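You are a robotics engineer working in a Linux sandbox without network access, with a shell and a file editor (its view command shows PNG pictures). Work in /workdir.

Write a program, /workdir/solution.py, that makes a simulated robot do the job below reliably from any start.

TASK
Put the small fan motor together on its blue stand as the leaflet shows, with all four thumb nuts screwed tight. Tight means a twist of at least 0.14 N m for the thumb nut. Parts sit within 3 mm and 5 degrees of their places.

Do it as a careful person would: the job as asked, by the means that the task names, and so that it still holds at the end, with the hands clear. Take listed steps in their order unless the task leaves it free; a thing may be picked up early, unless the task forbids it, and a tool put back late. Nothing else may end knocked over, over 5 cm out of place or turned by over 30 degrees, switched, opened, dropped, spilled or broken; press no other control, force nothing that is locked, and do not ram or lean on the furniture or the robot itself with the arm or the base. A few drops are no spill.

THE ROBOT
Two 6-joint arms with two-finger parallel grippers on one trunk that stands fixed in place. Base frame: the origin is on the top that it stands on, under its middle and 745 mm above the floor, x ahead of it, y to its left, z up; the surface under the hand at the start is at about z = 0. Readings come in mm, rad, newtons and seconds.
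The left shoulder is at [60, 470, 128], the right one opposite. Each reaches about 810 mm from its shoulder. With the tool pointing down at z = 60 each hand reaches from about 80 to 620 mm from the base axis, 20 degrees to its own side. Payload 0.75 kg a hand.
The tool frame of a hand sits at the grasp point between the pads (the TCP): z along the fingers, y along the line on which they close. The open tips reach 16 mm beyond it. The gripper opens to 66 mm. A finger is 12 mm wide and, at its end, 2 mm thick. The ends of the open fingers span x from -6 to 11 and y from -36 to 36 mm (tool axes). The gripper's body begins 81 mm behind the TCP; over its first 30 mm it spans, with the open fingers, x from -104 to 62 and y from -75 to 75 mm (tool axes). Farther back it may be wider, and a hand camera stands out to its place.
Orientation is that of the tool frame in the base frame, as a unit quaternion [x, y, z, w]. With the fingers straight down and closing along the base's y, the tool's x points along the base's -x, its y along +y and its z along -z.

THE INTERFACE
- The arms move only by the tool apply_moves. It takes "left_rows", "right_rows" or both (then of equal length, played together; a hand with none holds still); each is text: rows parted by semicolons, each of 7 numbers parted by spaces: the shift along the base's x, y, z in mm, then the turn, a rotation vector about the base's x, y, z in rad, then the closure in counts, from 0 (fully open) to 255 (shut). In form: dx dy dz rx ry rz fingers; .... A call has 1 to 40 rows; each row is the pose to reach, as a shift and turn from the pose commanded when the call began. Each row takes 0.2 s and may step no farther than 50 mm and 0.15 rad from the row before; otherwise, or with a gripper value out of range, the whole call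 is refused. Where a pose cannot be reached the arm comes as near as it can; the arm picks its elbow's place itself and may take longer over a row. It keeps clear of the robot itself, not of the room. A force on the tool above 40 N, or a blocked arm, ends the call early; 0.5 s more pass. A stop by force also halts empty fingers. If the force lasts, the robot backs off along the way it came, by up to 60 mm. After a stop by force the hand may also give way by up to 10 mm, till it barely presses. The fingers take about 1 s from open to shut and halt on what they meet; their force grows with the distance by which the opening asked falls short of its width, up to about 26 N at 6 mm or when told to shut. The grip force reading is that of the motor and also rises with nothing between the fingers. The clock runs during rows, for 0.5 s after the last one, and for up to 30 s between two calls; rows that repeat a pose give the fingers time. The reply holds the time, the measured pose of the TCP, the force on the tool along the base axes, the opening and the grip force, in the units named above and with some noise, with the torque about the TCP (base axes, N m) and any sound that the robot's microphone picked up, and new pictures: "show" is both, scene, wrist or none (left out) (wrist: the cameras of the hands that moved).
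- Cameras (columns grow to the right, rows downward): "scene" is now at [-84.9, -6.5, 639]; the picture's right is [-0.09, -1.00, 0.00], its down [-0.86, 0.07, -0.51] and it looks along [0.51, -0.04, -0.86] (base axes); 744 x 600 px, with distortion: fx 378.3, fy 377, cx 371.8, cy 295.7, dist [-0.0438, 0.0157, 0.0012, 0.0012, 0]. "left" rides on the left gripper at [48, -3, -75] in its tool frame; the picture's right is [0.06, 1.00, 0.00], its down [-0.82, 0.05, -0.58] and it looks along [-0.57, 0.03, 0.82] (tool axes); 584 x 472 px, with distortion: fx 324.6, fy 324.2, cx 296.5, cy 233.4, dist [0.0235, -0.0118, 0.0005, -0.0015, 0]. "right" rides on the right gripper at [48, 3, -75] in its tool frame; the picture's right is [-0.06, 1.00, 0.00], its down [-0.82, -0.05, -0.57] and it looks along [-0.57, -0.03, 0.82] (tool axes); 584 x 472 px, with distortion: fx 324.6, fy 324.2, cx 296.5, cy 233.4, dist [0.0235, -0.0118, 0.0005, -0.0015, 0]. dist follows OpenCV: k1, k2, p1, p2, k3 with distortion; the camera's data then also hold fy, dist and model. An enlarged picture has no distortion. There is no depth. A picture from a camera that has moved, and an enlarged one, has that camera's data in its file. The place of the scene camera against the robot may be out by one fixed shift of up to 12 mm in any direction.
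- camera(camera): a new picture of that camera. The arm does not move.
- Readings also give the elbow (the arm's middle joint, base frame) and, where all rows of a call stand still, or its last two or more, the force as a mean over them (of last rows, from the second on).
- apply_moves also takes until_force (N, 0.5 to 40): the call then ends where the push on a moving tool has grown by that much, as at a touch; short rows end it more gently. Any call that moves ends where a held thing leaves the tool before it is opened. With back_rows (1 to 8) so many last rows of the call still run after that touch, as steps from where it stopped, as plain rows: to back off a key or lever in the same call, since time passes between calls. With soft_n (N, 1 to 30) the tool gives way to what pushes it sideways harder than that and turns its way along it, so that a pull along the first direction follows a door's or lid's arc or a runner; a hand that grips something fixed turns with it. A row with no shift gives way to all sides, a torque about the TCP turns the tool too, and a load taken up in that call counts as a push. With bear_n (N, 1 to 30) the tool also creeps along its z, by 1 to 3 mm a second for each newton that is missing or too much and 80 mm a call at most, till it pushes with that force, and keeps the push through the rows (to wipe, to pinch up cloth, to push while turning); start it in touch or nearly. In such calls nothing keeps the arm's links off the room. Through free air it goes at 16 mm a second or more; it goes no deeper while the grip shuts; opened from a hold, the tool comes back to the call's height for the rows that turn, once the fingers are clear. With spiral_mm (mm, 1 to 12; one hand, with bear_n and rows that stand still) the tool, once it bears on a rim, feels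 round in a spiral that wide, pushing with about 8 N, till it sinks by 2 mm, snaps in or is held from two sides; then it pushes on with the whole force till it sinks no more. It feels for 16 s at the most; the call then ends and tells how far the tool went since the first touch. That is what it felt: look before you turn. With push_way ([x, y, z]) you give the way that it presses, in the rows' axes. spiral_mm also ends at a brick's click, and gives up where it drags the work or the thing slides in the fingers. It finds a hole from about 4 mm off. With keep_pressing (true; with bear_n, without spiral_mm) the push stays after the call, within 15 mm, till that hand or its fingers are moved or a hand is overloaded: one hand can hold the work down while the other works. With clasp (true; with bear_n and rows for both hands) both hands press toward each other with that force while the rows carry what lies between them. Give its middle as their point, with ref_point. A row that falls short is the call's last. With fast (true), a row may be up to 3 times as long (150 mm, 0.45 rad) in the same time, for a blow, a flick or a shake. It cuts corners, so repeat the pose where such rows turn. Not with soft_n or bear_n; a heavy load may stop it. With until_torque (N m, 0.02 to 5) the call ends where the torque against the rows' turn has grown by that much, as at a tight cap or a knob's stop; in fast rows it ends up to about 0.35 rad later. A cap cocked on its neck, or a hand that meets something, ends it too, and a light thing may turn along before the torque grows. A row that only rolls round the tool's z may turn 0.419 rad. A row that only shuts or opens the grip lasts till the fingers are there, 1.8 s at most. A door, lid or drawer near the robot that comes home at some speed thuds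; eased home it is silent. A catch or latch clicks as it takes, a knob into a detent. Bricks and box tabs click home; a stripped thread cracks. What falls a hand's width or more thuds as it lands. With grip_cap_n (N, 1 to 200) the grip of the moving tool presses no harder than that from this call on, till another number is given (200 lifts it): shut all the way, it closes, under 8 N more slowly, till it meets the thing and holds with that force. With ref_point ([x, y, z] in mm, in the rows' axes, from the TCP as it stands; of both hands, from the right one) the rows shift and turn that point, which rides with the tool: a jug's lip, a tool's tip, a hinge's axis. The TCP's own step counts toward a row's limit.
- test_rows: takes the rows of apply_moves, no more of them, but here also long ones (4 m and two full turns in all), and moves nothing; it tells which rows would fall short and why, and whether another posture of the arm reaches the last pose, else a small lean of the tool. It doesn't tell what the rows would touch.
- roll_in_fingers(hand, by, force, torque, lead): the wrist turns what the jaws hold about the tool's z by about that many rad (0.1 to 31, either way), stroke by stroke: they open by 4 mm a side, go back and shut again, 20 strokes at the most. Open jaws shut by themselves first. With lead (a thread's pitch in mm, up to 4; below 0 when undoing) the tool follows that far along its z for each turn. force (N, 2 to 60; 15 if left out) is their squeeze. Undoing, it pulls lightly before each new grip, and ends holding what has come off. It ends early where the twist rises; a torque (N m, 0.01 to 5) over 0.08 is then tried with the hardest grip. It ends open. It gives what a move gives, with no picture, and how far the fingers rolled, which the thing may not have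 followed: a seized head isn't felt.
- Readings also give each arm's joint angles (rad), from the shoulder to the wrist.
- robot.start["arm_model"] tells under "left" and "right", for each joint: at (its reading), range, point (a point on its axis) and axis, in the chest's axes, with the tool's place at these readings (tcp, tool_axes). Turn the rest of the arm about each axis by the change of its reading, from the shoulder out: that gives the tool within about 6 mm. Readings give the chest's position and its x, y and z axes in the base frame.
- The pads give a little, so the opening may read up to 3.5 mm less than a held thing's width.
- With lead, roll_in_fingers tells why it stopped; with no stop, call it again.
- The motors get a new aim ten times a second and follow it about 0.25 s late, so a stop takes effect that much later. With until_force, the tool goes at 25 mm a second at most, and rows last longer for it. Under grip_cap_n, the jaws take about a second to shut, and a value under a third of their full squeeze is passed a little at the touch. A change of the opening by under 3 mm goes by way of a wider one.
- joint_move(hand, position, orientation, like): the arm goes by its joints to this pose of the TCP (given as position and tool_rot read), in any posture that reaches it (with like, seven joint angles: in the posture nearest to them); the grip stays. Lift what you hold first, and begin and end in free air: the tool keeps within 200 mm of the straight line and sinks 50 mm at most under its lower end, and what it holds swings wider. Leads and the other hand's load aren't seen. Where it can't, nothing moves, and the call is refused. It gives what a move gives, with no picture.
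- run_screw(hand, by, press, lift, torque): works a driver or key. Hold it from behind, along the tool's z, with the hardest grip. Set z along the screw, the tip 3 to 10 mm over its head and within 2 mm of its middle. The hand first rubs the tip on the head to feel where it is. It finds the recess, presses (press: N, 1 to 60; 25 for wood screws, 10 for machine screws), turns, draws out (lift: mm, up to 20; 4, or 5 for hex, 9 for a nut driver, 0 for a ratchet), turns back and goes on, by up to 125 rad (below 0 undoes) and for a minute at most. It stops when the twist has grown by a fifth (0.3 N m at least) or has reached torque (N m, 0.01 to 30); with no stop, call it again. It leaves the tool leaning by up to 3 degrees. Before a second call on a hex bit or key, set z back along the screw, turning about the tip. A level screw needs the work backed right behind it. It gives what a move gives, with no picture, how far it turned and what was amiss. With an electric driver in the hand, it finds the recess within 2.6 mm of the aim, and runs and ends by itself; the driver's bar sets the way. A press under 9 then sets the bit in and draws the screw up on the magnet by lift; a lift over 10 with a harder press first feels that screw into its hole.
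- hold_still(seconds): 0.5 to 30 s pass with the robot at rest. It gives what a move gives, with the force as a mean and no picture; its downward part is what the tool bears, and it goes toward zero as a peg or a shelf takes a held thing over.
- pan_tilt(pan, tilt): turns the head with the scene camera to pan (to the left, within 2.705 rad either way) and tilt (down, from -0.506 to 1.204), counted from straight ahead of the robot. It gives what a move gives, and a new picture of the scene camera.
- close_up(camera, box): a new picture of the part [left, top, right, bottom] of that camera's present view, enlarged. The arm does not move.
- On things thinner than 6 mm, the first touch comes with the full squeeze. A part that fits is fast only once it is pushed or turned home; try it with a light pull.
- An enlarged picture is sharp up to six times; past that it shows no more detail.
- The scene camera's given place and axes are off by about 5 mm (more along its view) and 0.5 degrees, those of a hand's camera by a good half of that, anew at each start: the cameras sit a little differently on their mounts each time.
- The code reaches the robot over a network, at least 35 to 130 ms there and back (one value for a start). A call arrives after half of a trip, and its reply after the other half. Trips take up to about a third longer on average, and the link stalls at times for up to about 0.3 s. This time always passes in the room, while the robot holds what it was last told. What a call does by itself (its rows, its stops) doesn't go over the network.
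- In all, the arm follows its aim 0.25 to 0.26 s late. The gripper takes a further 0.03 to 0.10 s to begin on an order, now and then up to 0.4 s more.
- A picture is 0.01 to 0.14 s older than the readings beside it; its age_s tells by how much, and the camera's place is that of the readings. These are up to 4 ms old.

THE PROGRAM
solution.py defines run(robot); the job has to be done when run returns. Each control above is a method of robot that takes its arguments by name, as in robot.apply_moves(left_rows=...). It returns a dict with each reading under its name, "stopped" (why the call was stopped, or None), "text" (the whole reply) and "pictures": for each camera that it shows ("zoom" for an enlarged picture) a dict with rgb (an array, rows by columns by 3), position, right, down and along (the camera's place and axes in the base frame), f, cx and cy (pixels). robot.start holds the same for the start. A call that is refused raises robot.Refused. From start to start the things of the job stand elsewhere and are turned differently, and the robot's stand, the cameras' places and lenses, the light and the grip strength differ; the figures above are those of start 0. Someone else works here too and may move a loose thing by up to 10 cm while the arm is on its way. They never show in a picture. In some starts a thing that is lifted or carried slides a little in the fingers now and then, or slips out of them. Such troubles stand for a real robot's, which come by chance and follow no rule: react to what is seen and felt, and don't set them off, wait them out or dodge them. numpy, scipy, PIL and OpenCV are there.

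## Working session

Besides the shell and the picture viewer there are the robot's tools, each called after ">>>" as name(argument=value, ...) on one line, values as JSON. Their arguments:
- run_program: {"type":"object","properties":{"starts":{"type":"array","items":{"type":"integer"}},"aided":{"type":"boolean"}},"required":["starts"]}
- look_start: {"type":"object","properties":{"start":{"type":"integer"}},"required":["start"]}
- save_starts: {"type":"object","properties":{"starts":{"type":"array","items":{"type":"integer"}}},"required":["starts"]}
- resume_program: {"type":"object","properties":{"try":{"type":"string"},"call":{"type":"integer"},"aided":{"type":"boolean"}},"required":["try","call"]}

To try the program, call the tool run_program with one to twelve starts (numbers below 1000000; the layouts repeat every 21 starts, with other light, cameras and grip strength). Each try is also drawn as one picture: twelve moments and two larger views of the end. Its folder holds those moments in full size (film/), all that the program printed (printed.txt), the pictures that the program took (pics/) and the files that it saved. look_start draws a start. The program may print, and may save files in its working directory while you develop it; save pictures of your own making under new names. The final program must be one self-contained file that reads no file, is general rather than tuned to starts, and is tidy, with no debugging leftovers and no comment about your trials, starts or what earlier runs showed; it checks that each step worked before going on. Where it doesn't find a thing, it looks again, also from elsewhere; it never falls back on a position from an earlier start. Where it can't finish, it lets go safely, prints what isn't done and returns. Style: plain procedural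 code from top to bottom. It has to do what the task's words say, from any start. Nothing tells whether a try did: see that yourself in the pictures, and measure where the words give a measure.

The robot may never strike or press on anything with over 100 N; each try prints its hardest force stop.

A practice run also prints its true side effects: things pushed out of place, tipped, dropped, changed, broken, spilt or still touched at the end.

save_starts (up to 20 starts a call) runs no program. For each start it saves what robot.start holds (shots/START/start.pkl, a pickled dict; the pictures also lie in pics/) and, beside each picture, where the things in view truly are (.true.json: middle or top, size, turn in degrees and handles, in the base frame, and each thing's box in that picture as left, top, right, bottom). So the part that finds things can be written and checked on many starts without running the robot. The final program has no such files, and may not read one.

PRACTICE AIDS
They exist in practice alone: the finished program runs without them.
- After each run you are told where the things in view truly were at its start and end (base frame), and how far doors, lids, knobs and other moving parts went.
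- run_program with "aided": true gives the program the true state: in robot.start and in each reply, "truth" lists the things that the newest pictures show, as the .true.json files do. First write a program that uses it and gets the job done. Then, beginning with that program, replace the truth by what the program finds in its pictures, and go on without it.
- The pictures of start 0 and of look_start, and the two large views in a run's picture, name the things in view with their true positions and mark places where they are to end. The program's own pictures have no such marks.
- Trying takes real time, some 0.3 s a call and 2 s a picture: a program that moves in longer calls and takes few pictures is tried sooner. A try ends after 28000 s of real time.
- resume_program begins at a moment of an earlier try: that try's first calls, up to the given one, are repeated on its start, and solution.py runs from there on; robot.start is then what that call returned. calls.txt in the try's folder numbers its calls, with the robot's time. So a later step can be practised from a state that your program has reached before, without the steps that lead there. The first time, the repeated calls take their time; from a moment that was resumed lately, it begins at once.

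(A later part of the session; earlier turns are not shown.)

```bash
cd /workdir && ls src dev && wc -l src/*.py && cat build.py && cat dev/z.py
```

```text
dev:
cal.pkl
chk.py
col.pkl
dims.py
drop_test.py
fing.py
fp_test.py
k0.py
lay.py
lib.py
m0.py
m1.py
nutlog.py
plan_test.py
rec_test.py
rep.py
replay.py
sub.py
sur_test.py
t1.py
t2.py
t3.py
t4.py
t5.py
t6.py
tw.py
x0.py
x1.py
x2.py
z.py

src:
a_base.py
b_shapes.py
c_parts.py
d_fit.py
e_kin.py
f_arm.py
g_look.py
h_room.py
i_plan.py
j_know.py
k_motor.py
l_pick.py
m_put.py
n_nut.py
p_survey.py
y_run.py
   78 src/a_base.py
  120 src/b_shapes.py
   93 src/c_parts.py
  168 src/d_fit.py
   37 src/e_kin.py
  251 src/f_arm.py
   78 src/g_look.py
  132 src/h_room.py
  189 src/i_plan.py
   75 src/j_know.py
   83 src/k_motor.py
  122 src/l_pick.py
   73 src/m_put.py
  111 src/n_nut.py
  288 src/p_survey.py
   90 src/y_run.py
 1988 total
import sys,glob,re
# python3 build.py [extra dev file] ; "final" strips DEV lines
s=''.join(open(f).read() for f in sorted(glob.glob('/workdir/src/[a-y]_*.py')))
for a in sys.argv[1:]:
    if a=='final': s=''.join(l for l in s.splitlines(True) if '# DEV' not in l)
    elif '=' in a: s+='\n'+a+'\n'
    else: s+='\n'+open(a).read()
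open('/workdir/solution.py','w').write(s.rstrip()+'\n')
compile(s,'solution.py','exec')
import os,pickle,time
np.set_printoptions(precision=1,suppress=True,linewidth=220)
KIND={'bronze bush':'bush','felt oil ring':'ring','copper wound stator':'stator','rotor':'rotor','shaft spacer':'spacer','end bell':'bell','round vented cover':'cover','thumb nut':'nut'}
def log(cell,*a): print('%6.1f'%cell['reading']['time'],*a,flush=True)
def truth_world(cell,T,first):
    S=[t for t in T if 'stand' in t['name']][0]['centre']
    if first:
        cell['stand']=frame([S[0],S[1],9]);cell['board']=frame([S[0]+10,S[1],9]);cell['leaflet']=cell['heaps']=np.zeros((0,3))
        for t in T:
            if 'leaflet' in t['name']:
                cell['leaflet']=carry(frame([*t['centre'][:2],0],rot((t['yaw']+90)*DEG*EZ)),[(-96+z*.52,y,z) for y in np.linspace(-210,210,29) for z in np.linspace(0,265,20)])
    cell['loose']=[{'kind':'holder','pose':frame(carry(cell['board'],[75,-140,0])),'misses':[]}]
    for t in T:
        if t['name'] in KIND and (np.abs(np.subtract(t['centre'][:2],S[:2])).max()>32):
            k=KIND[t['name']];c=np.array(t['centre']);d=c-cell['board'][:3,3];out=np.sign(d[0])*EX if abs(abs(d[0])-135)<abs(abs(d[1])-310) else np.sign(d[1])*EY
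            R=rot(np.cross(EZ,out)*t['tilt']*DEG)@rot((t['yaw']*DEG if PARTS[k]['fold'] else 0)*EZ)
            if t['tilt']>60: R=rot(t['yaw']*DEG*EZ)@rot(t['tilt']*DEG*EY)
            cell['loose'].append({'kind':k,'pose':frame(c-R[:,2]*PARTS[k]['height']/2,R),'misses':[]})
import traceback
STOP=99;NP=[0]
def draw(cell,view,shape,T,name):
    k=1.3;im=cv2.resize(view['rgb'][:,:,::-1],None,fx=k,fy=k,interpolation=cv2.INTER_CUBIC);P,t,w=seen_edges(shape,T,view)
    for (u,v) in project(view,carry(T,P)): cv2.circle(im,(int(round((u+.5)*k-.5)),int(round((v+.5)*k-.5))),1,(0,255,0),-1)
    os.makedirs('d',exist_ok=True);cv2.imwrite('d/%06.1f_%s.jpg'%(cell['reading']['time'],name),im)
    pickle.dump(({k:v for k,v in view.items() if k in('f','c','pose','screens','tool','height doubt')},cv2.imencode('.webp',view['rgb'],[cv2.IMWRITE_WEBP_QUALITY,95])[1],T),open('d/%06.1f_%s.pkl'%(cell['reading']['time'],name),'wb'))
def where(cell,hand):
    arm=cell[hand];T=inv(arm['drift']@cell['stand'])@tool_pose(cell,hand)@arm['grip']
    return '%s %s F %s'%(T[:3,3],T[:2,2]/DEG,cell['reading'][hand+'_wrist_force'])
MAXT=4
def where_raised():
    global STOP
    NP[0]+=1
    if NP[0]>=MAXT: STOP=0
    return '>'.join(f.name for f in traceback.extract_tb(__import__('sys').exc_info()[2])[1:])
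def log_survey(cell,ch):
    if 'reading' not in cell: cell['chart']=ch;return
    cv2.imwrite('d/%06.1f_survey.jpg'%cell['reading']['time'],(ch['rgb'][:,:,::-1]*(.6+.4*ch['free'][...,None])).astype(np.uint8))
    log(cell,'SURVEY fitted',len(cell['fitted']),'cpu %.0f'%time.process_time(),' '.join('%s%s(%.0f,%.0f%s)%.0f'%(t['kind'][:3],'?'*bool(t.get('unseen')),*centre(t)[:2],',L%.0f'%(lean(t['pose'])/DEG) if lean(t['pose'])>.1 else '',100*t.get('agreement',0)) for t in cell['loose']),'lacking',[k for k in PATCHES if lacking(cell,k)])
    pickle.dump({k:v for k,v in cell.items() if k not in('robot','reading','scene','left','right')},open('d/%06.1f_cell.pkl'%cell['reading']['time'],'wb'))
_ask=ask
def ask(cell,control,**a):
    r=_ask(cell,control,**a)
    for l in r['text'].split('\n'):
        if 'sound' in l.lower() or 'heard' in l.lower(): log(cell,'SOUND',l[:150])
    return r
def check_empty(cell,view):
    if view and next_steps(cell) and not cell['begun']: print('  EMPTY',end='');check_begun({**cell,'begun':next_steps(cell)[0],'fitted':list(cell['fitted']),'loose':[],'reading':{'time':cell['reading']['time']+.1}},view)
```

```bash
cd /workdir && cat src/a_base.py src/c_parts.py src/e_kin.py src/f_arm.py
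```

```text
"""Puts the small fan motor together on its stand. Lengths are in mm and angles in rad."""
import contextlib
import itertools

import cv2
import numpy as np
from scipy.optimize import least_squares
from scipy.spatial import cKDTree
from scipy.spatial.transform import Rotation

DEG = np.pi / 180
EX, EY, EZ = np.eye(3)


# ---------------------------------------------------------------- poses (4 x 4 matrices)

def norm(v):
    return float(np.linalg.norm(v))


def unit(v):
    return v / (np.linalg.norm(v, axis=-1, keepdims=True) + 1e-12)


def wrap(angle, period=2 * np.pi):
    return (angle + period / 2) % period - period / 2


def rot(vector):
    return cv2.Rodrigues(np.array(vector, float))[0]


def rotvec(R):
    return Rotation.from_matrix(R[:3, :3]).as_rotvec()


def frame(p=(0, 0, 0), R=np.eye(3)):
    T = np.eye(4)
    T[:3, :3], T[:3, 3] = R, p
    return T


def inv(T):
    return frame(-T[:3, :3].T @ T[:3, 3], T[:3, :3].T)


def carry(T, points):
    return np.asarray(points, float) @ T[:3, :3].T + T[:3, 3]


def shifted(T, step):
    return frame(step) @ T


def turned(T, vector, about):
    R = rot(vector)
    return frame(about - R @ about, R) @ T


def swing(a, b):
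    """The shortest rotation vector that takes direction a to direction b."""
    axis = np.cross(a, b)
    return unit(axis) * np.arctan2(norm(axis), a @ b)


def lean(T):
    return float(np.arccos(np.clip(T[2, 2], -1, 1)))


def heading(T):
    R = rot(swing(T[:3, 2], EZ)) @ T[:3, :3]
    return float(np.arctan2(R[1, 0], R[0, 0]))


def between(A, B, share):
    return frame(A[:3, 3] + share * (B[:3, 3] - A[:3, 3]), rot(share * rotvec(B @ inv(A))) @ A[:3, :3])


# ---------------------------------------------------------------- the motor's parts and the fingers
# Each part has its origin in the middle of its foot, with z up.

BOARD_TOP = 9.0
STUDS = [(24.0, 24.0), (-24.0, 24.0), (-24.0, -24.0), (24.0, -24.0)]
STUD_TOP, SHAFT_TOP = 118.0, 152.0


def vents(at, length, z):
    return join(*[hole(3.05, z, x=s * at, ry=length) for s in (1, -1)],
                *[hole(length, z, y=s * at, ry=3.05) for s in (1, -1)])


def stud_holes(z):
    return join(*[hole(2.74, z, x, y, step=0.8) for x, y in STUDS])


def solid_only(shape):
    return {**shape, "creases": [], "uprights": []}


STAND = join(block(54.7, 69.7, 1, 0, 15.8, bevel=1, step=3, rims=(0.2, 0.7)),
             block(31.7, 47.8, 1, 15.8, 30.2, bevel=1, step=3, rims=(0.2, 0.7)),
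             block(29, 29, 5.2, 30.2, 38, bevel=0.1, rims=(0.3, 1)), vents(21, 8.05, 38), hole(7.36, 38),
             *[rod(5, 38, 58, x, y, rims=(0, 1), step=1.5) for x, y in STUDS],
             *[rod(2.27, 58, STUD_TOP, x, y, bevel=1.2, rims=(0, 1), step=1.3) for x, y in STUDS],
             *[block(7, 10, 0.5, 38, 40.6, 0, y) for y in (36, -36)])
SHAPES = {
    "bush": tube(7.03, 14, 4.2, 0.65, 1.0),
    "ring": tube(13, 9, 7.68, 1.0, 1.0),
    "spacer": tube(7, 9, 4.28, 0.6, 1.0),
    "stator": join(block(29, 29, 5.3, 7, 27, bevel=0.1, step=1.5), stud_holes(27), hole(15.4, 27, weight=0.4),
                   hole(21, 0.3, weight=0), {**rod(24.8, 27, 34.8, bevel=3, rims=(0, 0.4), sides=False), "solids": []},
                   *[solid_only(rod(4.6, 0.5, 33.5, *(21 * way[:2]))) for way in AROUND]),
    "rotor": join(rod(4, 0, 14, bevel=1, step=1, rims=(1, 0)), rod(6.4, 14, 24.3, step=1, rims=(1, 0)),
                  rod(15, 24.3, 43.9, bevel=1, step=1), rod(4, 43.9, 118.2, bevel=1, step=1, rims=(0, 1))),
    "bell": join(block(29, 29, 5.2, 10, 18, bevel=0.1, step=1.5), stud_holes(18), vents(21, 8.05, 18),
                 hole(7.36, 18), *[rod(5, 0, 10, x, y, rims=(1, 0), step=1.2) for x, y in STUDS]),
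    "cover": join(rod(43.75, 0.5, 13.9, bevel=0.6), rod(11.4, 13.9, 25.5, bevel=0.6, step=1, rims=(0, 1)),
                  hole(4.83, 25.5), stud_holes(13.9), vents(31, 8.7, 13.9)),
    "nut": join(rod(5.15, 0.3, 12.8, bevel=1.2, step=0.7, rims=(1, 0)), rod(9.9, 12.8, 22, bevel=0.6, step=0.8),
                hole(3.33, 22, step=0.5)),
    "holder": tube(16, 16.2, 4.3, 1.0, 1.0),
}
BOARD = block(135, 310, 1, -BOARD_TOP, 0, bevel=0.5, step=5, rims=(0.5, 1))

# For each part: its radius and height, into how many like turns it repeats (0: it is round), and its
# grip: the height of the finger tips, the opening before and after, and the favoured tilt in degrees.
PARTS = {kind: dict(zip(("radius", "height", "fold", "tips", "open", "shut", "tilt"), row)) for kind, row in {
    "bush": (7, 14, 0, 5.8, 32, 13.2, 20),
    "ring": (13, 9, 0, 1.5, 44, 24.6, 20),
    "spacer": (7, 9, 0, 1.5, 32, 12.9, 20),
    "stator": (39, 34.5, 4, 11.0, 66, 57.8, 10),
    "rotor": (15, 118.2, 0, 80.0, 40, 7.5, 20),
    "bell": (39, 18, 4, 8.0, 66, 57.7, 10),
    "cover": (44, 25.5, 4, 15.5, 46, 23.2, 20),
    "nut": (10, 22, 0, 11.5, 38, 18.8, 0)}.items()}

# The leaflet's steps: the part, where it goes on the stand, the heights of its foot at which it has
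# to enter a hole or pass over a rod, and the height at which it is home.
STEPS = [dict(zip(("kind", "at", "mouths", "seat"), row)) for row in (
    ("bush", (0, 0), (38,), 34),
    ("ring", (0, 0), (48,), 38),
    ("stator", (0, 0), (111,), 51),
    ("rotor", (0, 0), (51,), 34.5),
    ("spacer", (0, 0), (152,), 78.5),
    ("bell", (0, 0), (142, 118), 78),
    ("bush", (0, 0), (152, 96), 92),
    ("ring", (0, 0), (152, 106), 96),
    ("cover", (0, 0), (140, 110), 96),
    *[("nut", stud, (118,), 110) for stud in STUDS])]
TIP = np.array([3.45, 0.0, 16.4])


def fingers(width):
    """The two fingers in the tool's axes, at an opening; their solids are a little too large."""
    edges, solids = [], []
    for side in (1, -1):
        mirror = np.array([1, side, 1])
        back, front = np.array([-1.5, width / 2 - 0.1, 16.3]), np.array([8.4, width / 2, 16.4])
        for start, run, count in ((back, front - back, 14), (back, 36 * np.array([-0.367, 0.102, -1]), 36),
                                  (front + 1.37 * EY, 30 * np.array([0.193, 0.454, -1]), 36)):
            P = (start + run * (np.arange(count)[:, None] + 0.5) / count) * mirror
            edges.append(creases(P, unit(run * mirror), -EZ, -EZ, 0.0, 1.0))
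        faces = (((-1, 0, 0.367), back), ((1, 0, 0.193), front), ((0, -1, -0.102), front),
                 ((0, 1, 0.454), front + 1.37 * EY), ((0, 0, 1), front), ((0, 0, -1), -81 * EZ), ((0, 1, 0), front + 27 * EY))
        knuckle = (((1, 0, 0), 29 * EX), ((-1, 0, 0), 0 * EX), ((0, -1, 0), front + 5 * EY),
                   ((0, 1, 0), front + 27 * EY), ((0.66, 0, 0.75), (19, 0, -33)), ((0, 0, -1), -58 * EZ))
        solids += [np.array([[*(np.array(n) * mirror), np.dot(n, p) + 0.5] for n, p in planes])
                   for planes in (faces, knuckle)]
    return {"creases": edges, "uprights": [], "solids": solids}


# ---------------------------------------------------------------- the arms' geometry

SIDE = {"left": -1, "right": 1}
OTHER = {"left": "right", "right": "left"}
SHOULDER = {"left": np.array([60.0, 470, 128]), "right": np.array([60.0, -470, 128])}
UPPER_ARM, CROOK, FOREARM, HAND_LENGTH = 305.85, 0.19595, 300.0, 199.75
LOWEST = np.array([-2.9, -1.6, 0.36, -2.6, 0.3, -2.95])
HIGHEST = np.array([2.9, 1.17, 2.95, 2.6, 2.14, 2.95])


def forward(hand, q):
    """The tool's pose at six joint angles, and its shift and turn for a turn of each joint."""
    s = SIDE[hand]
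    links = ((s * EZ, 0 * EZ), (EY, UPPER_ARM * np.array([np.sin(CROOK), 0, np.cos(CROOK)])), (EY, FOREARM * EZ),
             (s * EZ, 0 * EZ), (EY, HAND_LENGTH * EZ), (s * EZ, 0 * EZ))
    p, R, points, axes = SHOULDER[hand], np.eye(3), [], []
    for (axis, link), angle in zip(links, q):
        points.append(p)
        axes.append(R @ axis)
        R = R @ rot(axis * angle)
        p = p + R @ link
    return frame(p, R), np.hstack([np.cross(axes, p - np.array(points)), axes]).T


def backward(hand, T):
    """Joint angles for a pose of the tool, with the elbow up; the arm is stretched if it is too far."""
    s = SIDE[hand]
    wrist = T[:3, 3] - HAND_LENGTH * T[:3, 2] - SHOULDER[hand]
    reach = norm(wrist)
    bearing, slope = np.arctan2(wrist[1], wrist[0]), np.arctan2(np.hypot(*wrist[:2]), wrist[2])
    a = np.arccos(np.clip((UPPER_ARM ** 2 + reach ** 2 - FOREARM ** 2) / (2 * UPPER_ARM * reach), -1, 1))
    b = np.arccos(np.clip((FOREARM ** 2 + reach ** 2 - UPPER_ARM ** 2) / (2 * FOREARM * reach), -1, 1))
    M = (rot(bearing * EZ) @ rot((slope + b) * EY)).T @ T[:3, :3]
    return np.array([s * bearing, slope - a - CROOK, a + b + CROOK, s * np.arctan2(M[1, 2], M[0, 2]),
                     np.arccos(np.clip(M[2, 2], -1, 1)), s * np.arctan2(M[2, 1], -M[2, 0])])


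# ---------------------------------------------------------------- moving an arm
# "cell" holds the robot, its latest readings and all that is known of the arms and the things.
# An arm's errors are six joint offsets, a shift of its base, and a shift and turn of its camera.

FRICTION = np.array([2.5, 0, 0, 3, 3, 3]) * 1e-3
ERROR_SIZES = np.array([0.02] * 3 + [0.04] * 3 + [8.0] * 3 + [0.4] * 3 + [0.003] * 3)
FULL_OPENING = 66.0


def ask(cell, control, **arguments):
    reply = getattr(cell["robot"], control)(**arguments)
    cell["reading"].update(reply)
    return reply


def attempt(cell, action, *arguments):
    """Tells whether an action went through without a setback."""
    try:
        action(cell, *arguments)
        return True
    except (RuntimeError, cell["robot"].Refused) as setback:
        log(cell, "TROUBLE", setback, where_raised())  # DEV
        print("Setback:", setback)
        return False


def read_pose(cell, hand):
    reading = cell["reading"]
    return frame(reading[hand + "_position"], Rotation.from_quat(reading[hand + "_tool_rot"]).as_matrix())


def read_angles(cell, hand):
    """The joints' coarse readings, refined by the reading of the tool's pose."""
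    q = np.delete(cell["reading"][hand + "_joint angles"], 2)
    (T, J), read = forward(hand, q), read_pose(cell, hand)
    noise = np.diag([100.0] * 3 + [1.5] * 3) ** 2
    return q + J.T @ np.linalg.solve(J @ J.T + noise, np.r_[(read - T)[:3, 3], rotvec(read @ inv(T))])


def opening(cell, hand):
    return cell["reading"][hand + "_gripper_width"]


def corrected(hand, q, errors):
    return shifted(forward(hand, q + errors[:6])[0], errors[6:9])


def tool_pose(cell, hand):
    """Where the tool truly is."""
    return corrected(hand, read_angles(cell, hand), cell[hand]["errors"])


def angles_for(cell, hand, T):
    """What the joints read when the tool truly is at the pose."""
    errors = cell[hand]["errors"]
    return backward(hand, shifted(T, -errors[6:9])) - errors[:6]


def sag(hand, q):
    """How far beyond its place each joint is to be aimed so that it bears the arm's weight."""
    T, J = forward(hand, q)
    lever = J[2] + np.cross(J[3:].T, -90 * T[:3, 2])[:, 2]
    lever[1:3] -= 126 * np.sin(q[1] + q[2]) + np.array([382 * np.sin(q[1] + CROOK), 0])
    return lever * np.array([0, 2.1, 2.0, 9, 6, 0]) * 1e-5


def friction(cell, hand, q):
    """How far each moving joint trails its aim. That of shoulder and elbow grows with their load."""
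    return FRICTION + cell[hand]["drag"] * (np.abs(sag(hand, q)) + 0.004) * [0, 1, 1, 0, 0, 0]


def resting_aim(cell, hand, q):
    return q + sag(hand, q) + cell[hand]["bias"]


def jump(cell, hand, q):
    """Goes by the joints to a posture in free air, after which the arm's aim is known exactly."""
    q = q + sag(hand, q)
    aim = forward(hand, q)[0]
    reply = ask(cell, "joint_move", hand=hand, position=aim[:3, 3].tolist(), like=np.insert(q, 2, 0).tolist(),
                orientation=Rotation.from_matrix(aim[:3, :3]).as_quat().tolist())
    cell[hand]["aim"], cell[hand]["aim unsure"] = q, False
    heed_stop(cell, hand, reply)


def heed_stop(cell, hand, reply):
    if reply["stopped"]:
        for each in SIDE:
            cell[each]["aim unsure"] = True
        cell[hand]["aim"] = read_angles(cell, hand)
        raise RuntimeError(reply["stopped"])
    if " short" in reply["text"]:
        log(cell, "SOUND", [l for l in reply["text"].split("\n") if " short" in l])  # DEV
        cell[hand]["aim unsure"] = True


def row_share(hand, a, b):
    """The step between two aims as a share of the longest that a row may take."""
    if np.abs(a - b)[:5].max() < 1e-9:
        return abs(a[5] - b[5]) / 0.41
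    A, B = forward(hand, a)[0], forward(hand, b)[0]
    return max(norm((B - A)[:3, 3]) / 46, norm(rotvec(B @ inv(A))) / 0.14)


def rows_for(cell, hand, aims):
    start, counts = forward(hand, cell[hand]["aim"])[0], round(255 * (1 - cell[hand]["width"] / FULL_OPENING))
    return {hand + "_rows": "; ".join("%.3f %.3f %.3f %.6f %.6f %.6f %d" % (*(T - start)[:3, 3], *rotvec(T @ inv(start)), counts)
                                      for T in (forward(hand, q)[0] for q in aims))}


def play(cell, hand, aims, width=None):
    """Takes the arm through a list of joint aims, a row or more for each, with the fingers at an opening."""
    arm = cell[hand]
    arm["width"] = arm["width"] if width is None else min(width, FULL_OPENING)
    for _ in range(2):
        aims = [q for a, b in zip([arm["aim"], *aims], aims) for q in np.linspace(a, b, int(row_share(hand, a, b)) + 2)[1:]]
    for first in range(0, len(aims), 40):
        reply = ask(cell, "apply_moves", **rows_for(cell, hand, aims[first:first + 40]))
        arm["aim"] = aims[first:first + 40][-1]
        heed_stop(cell, hand, reply)


def keeps_clear(cell, hand, T):
    """Asks the robot whether the arm stays clear of itself, with some mm to spare, at a pose near its shoulder."""
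    inward = (SHOULDER[hand] - T[:3, 3]) * [1, 1, 0]
    if norm(inward) > 260:
        return True
    aims = np.linspace(cell[hand]["aim"], angles_for(cell, hand, shifted(T, 6 * unit(inward))), 5)[1:]
    return not cell["robot"].test_rows(**rows_for(cell, hand, aims)).get(hand + " hand would fall short")


def set_fingers(cell, hand, width, rows=2):
    play(cell, hand, [cell[hand]["aim"]] * rows, width)


def ease(cell, hand):
    """Takes the load off an arm that presses on something. A stop does that too."""
    with contextlib.suppress(RuntimeError):
        play(cell, hand, [resting_aim(cell, hand, read_angles(cell, hand))] * 2)


def reach(cell, hand, T):
    """Angles for a pose, and by how much the tool has to lean outwards to get its tips there with a bent elbow."""
    tip = carry(T, TIP)
    axis = unit(np.cross(tip - SHOULDER[hand], EZ))
    for slant in np.r_[0:0.12:0.005, 0.12:1.2:0.02]:
        q = angles_for(cell, hand, turned(T, slant * axis, tip) if slant else T)
        if q[2] > np.interp(slant, (0.07, 0.15), (0.7, 0.42)) and q[4] < HIGHEST[4]:
            break
    return q, slant


def straight(cell, hand, A, B, step):
    """Angles that take the tool in a line from one pose to another, both included."""
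    count = int(max(norm((B - A)[:3, 3]) / step, norm(rotvec(B @ inv(A))) / min(0.12, step / 200))) + 2
    path = np.unwrap([reach(cell, hand, between(A, B, share))[0] for share in np.linspace(0, 1, count)], axis=0)
    return list(path.clip(-3.1, 3.1))


def follow(cell, hand, path, width=None):
    """Takes the soft joints along a path of angles, aiming ahead against their weight and friction."""
    before = read_angles(cell, hand)
    lead, aims = cell[hand]["aim"] - resting_aim(cell, hand, before), []
    for q in path:
        most = friction(cell, hand, q)
        lead = np.clip(np.clip(lead, -most, most) + 5 * (q - before), -most, most)
        aims.append(resting_aim(cell, hand, q) + lead)
        before = q
    play(cell, hand, aims, width)


def glide(cell, hand, T, step):
    """Moves the tool in a straight line to a pose, by so many mm a row."""
    follow(cell, hand, straight(cell, hand, tool_pose(cell, hand), T, step)[1:])


def shaken(aim, size, count=10):
    """Aims that swing about one aim by less and less, which frees the joints from their friction."""
    return [aim + size * (-1) ** k * (1 - k / count) for k in range(count + 1)]


def relax(cell, hand, q):
    """Brings all joints to rest at a posture in free air, and notes how far they hang from their aims."""
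    play(cell, hand, shaken(resting_aim(cell, hand, q), np.array([14, 28, -28, 24, 24, 24]) * 1e-3))
    cell[hand]["bias"] = (cell[hand]["bias"] + 0.6 * (q - read_angles(cell, hand))).clip(-0.016, 0.016)


# ---------------------------------------------------------------- fine moves
# The last millimetres are gone by the shoulder alone, on its arc, while friction locks the other
# joints. "held" is the frame that is to arrive, given in the tool's axes.

def on_arc(cell, hand, q, held, z):
    """Turns the shoulder of a posture till the held frame is at a height. Gives angles, pose and rates."""
    q, errors = q.copy(), cell[hand]["errors"]
    for _ in range(4):
        T, J = forward(hand, q + errors[:6])
        J[:3] += np.cross(J[3:].T, T[:3, :3] @ held[:3, 3]).T
        T = shifted(T, errors[6:9]) @ held
        q[1] += (z - T[2, 3]) / J[2, 1]
    return q, T, J


def height_of(cell, hand, held):
    return (tool_pose(cell, hand) @ held)[2, 3]


def stroke(cell, hand, held, z, free=False):
    """Moves or presses the held frame to a height. In free air this also measures the shoulder's friction."""
    arm, now = cell[hand], read_angles(cell, hand)
    q = on_arc(cell, hand, now, held, z)[0]
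    trail = np.sign(q[1] - now[1]) * friction(cell, hand, q)[1]
    aim = arm["aim"].copy()
    aim[1] = resting_aim(cell, hand, q)[1] + trail
    play(cell, hand, [*np.linspace(arm["aim"], aim, 5)[1:], aim, aim])
    if free:
        arm["drag"] = np.clip(arm["drag"] * np.clip(1 + 0.4 * (q[1] - read_angles(cell, hand)[1]) / trail, 0.6, 1.3), 0.2, 1.6)
    return height_of(cell, hand, held) - z


def poise(cell, hand, held, goal, above, calm):
    """Comes to rest with the held frame so many mm above its goal, on the shoulder's arc."""
    q = on_arc(cell, hand, reach(cell, hand, goal @ inv(held))[0], held, goal[2, 3] + above + 9)[0]
    glide(cell, hand, corrected(hand, q, cell[hand]["errors"]), 7)
    if calm:
        relax(cell, hand, q)
    short = stroke(cell, hand, held, goal[2, 3] + above, height_of(cell, hand, held) > goal[2, 3] + above + 3)
    log(cell, "poise short %.1f drag %.2f" % (short, cell[hand]["drag"]), "bias", cell[hand]["bias"] * 1e3, "q", q)  # DEV


def steady(cell, hand, held, goal, within, fold):
    """Sets the wrist so that the shoulder's arc takes the held frame to its goal, in heading too if fold."""
    arm, joints = cell[hand], [1, 3, 4, 5]
    weights = np.array([10, 10, 10, 60, 60, 100 if fold else 5])
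    for tries in range(10):
        q = read_angles(cell, hand)
        _, T, J = on_arc(cell, hand, q, held, goal[2, 3])
        off = np.r_[(goal - T)[:3, 3], rotvec(goal @ inv(T))]
        if norm(off[:3]) > 20:
            raise RuntimeError("the %s arm doesn't get to its place" % hand)
        change = np.zeros(6)
        change[joints] = np.linalg.lstsq(J[:, joints] * weights[:, None], off * weights, rcond=None)[0]
        slack = 1 + 0.08 * tries
        wrong = np.abs(change) * [0, 0, 0, *np.linalg.norm(J[:2, 3:5], axis=0), 30 if fold else 5] > 0.7 * within * slack
        if tries == 9 or not wrong.any() or (norm(off[:2]) < within * slack and (not fold or abs(off[5]) < within * slack / 40)):
            log(cell, "steady", tries, off[:2], off[3:] / DEG)  # DEV
            return
        q = q + wrong * change.clip(-0.08, 0.08)
        play(cell, hand, shaken(np.where(wrong, resting_aim(cell, hand, q), arm["aim"]), wrong * 0.02))
        arm["bias"][3:] = (arm["bias"] + 0.4 * wrong * (q - read_angles(cell, hand)))[3:].clip(-0.01, 0.01)
```

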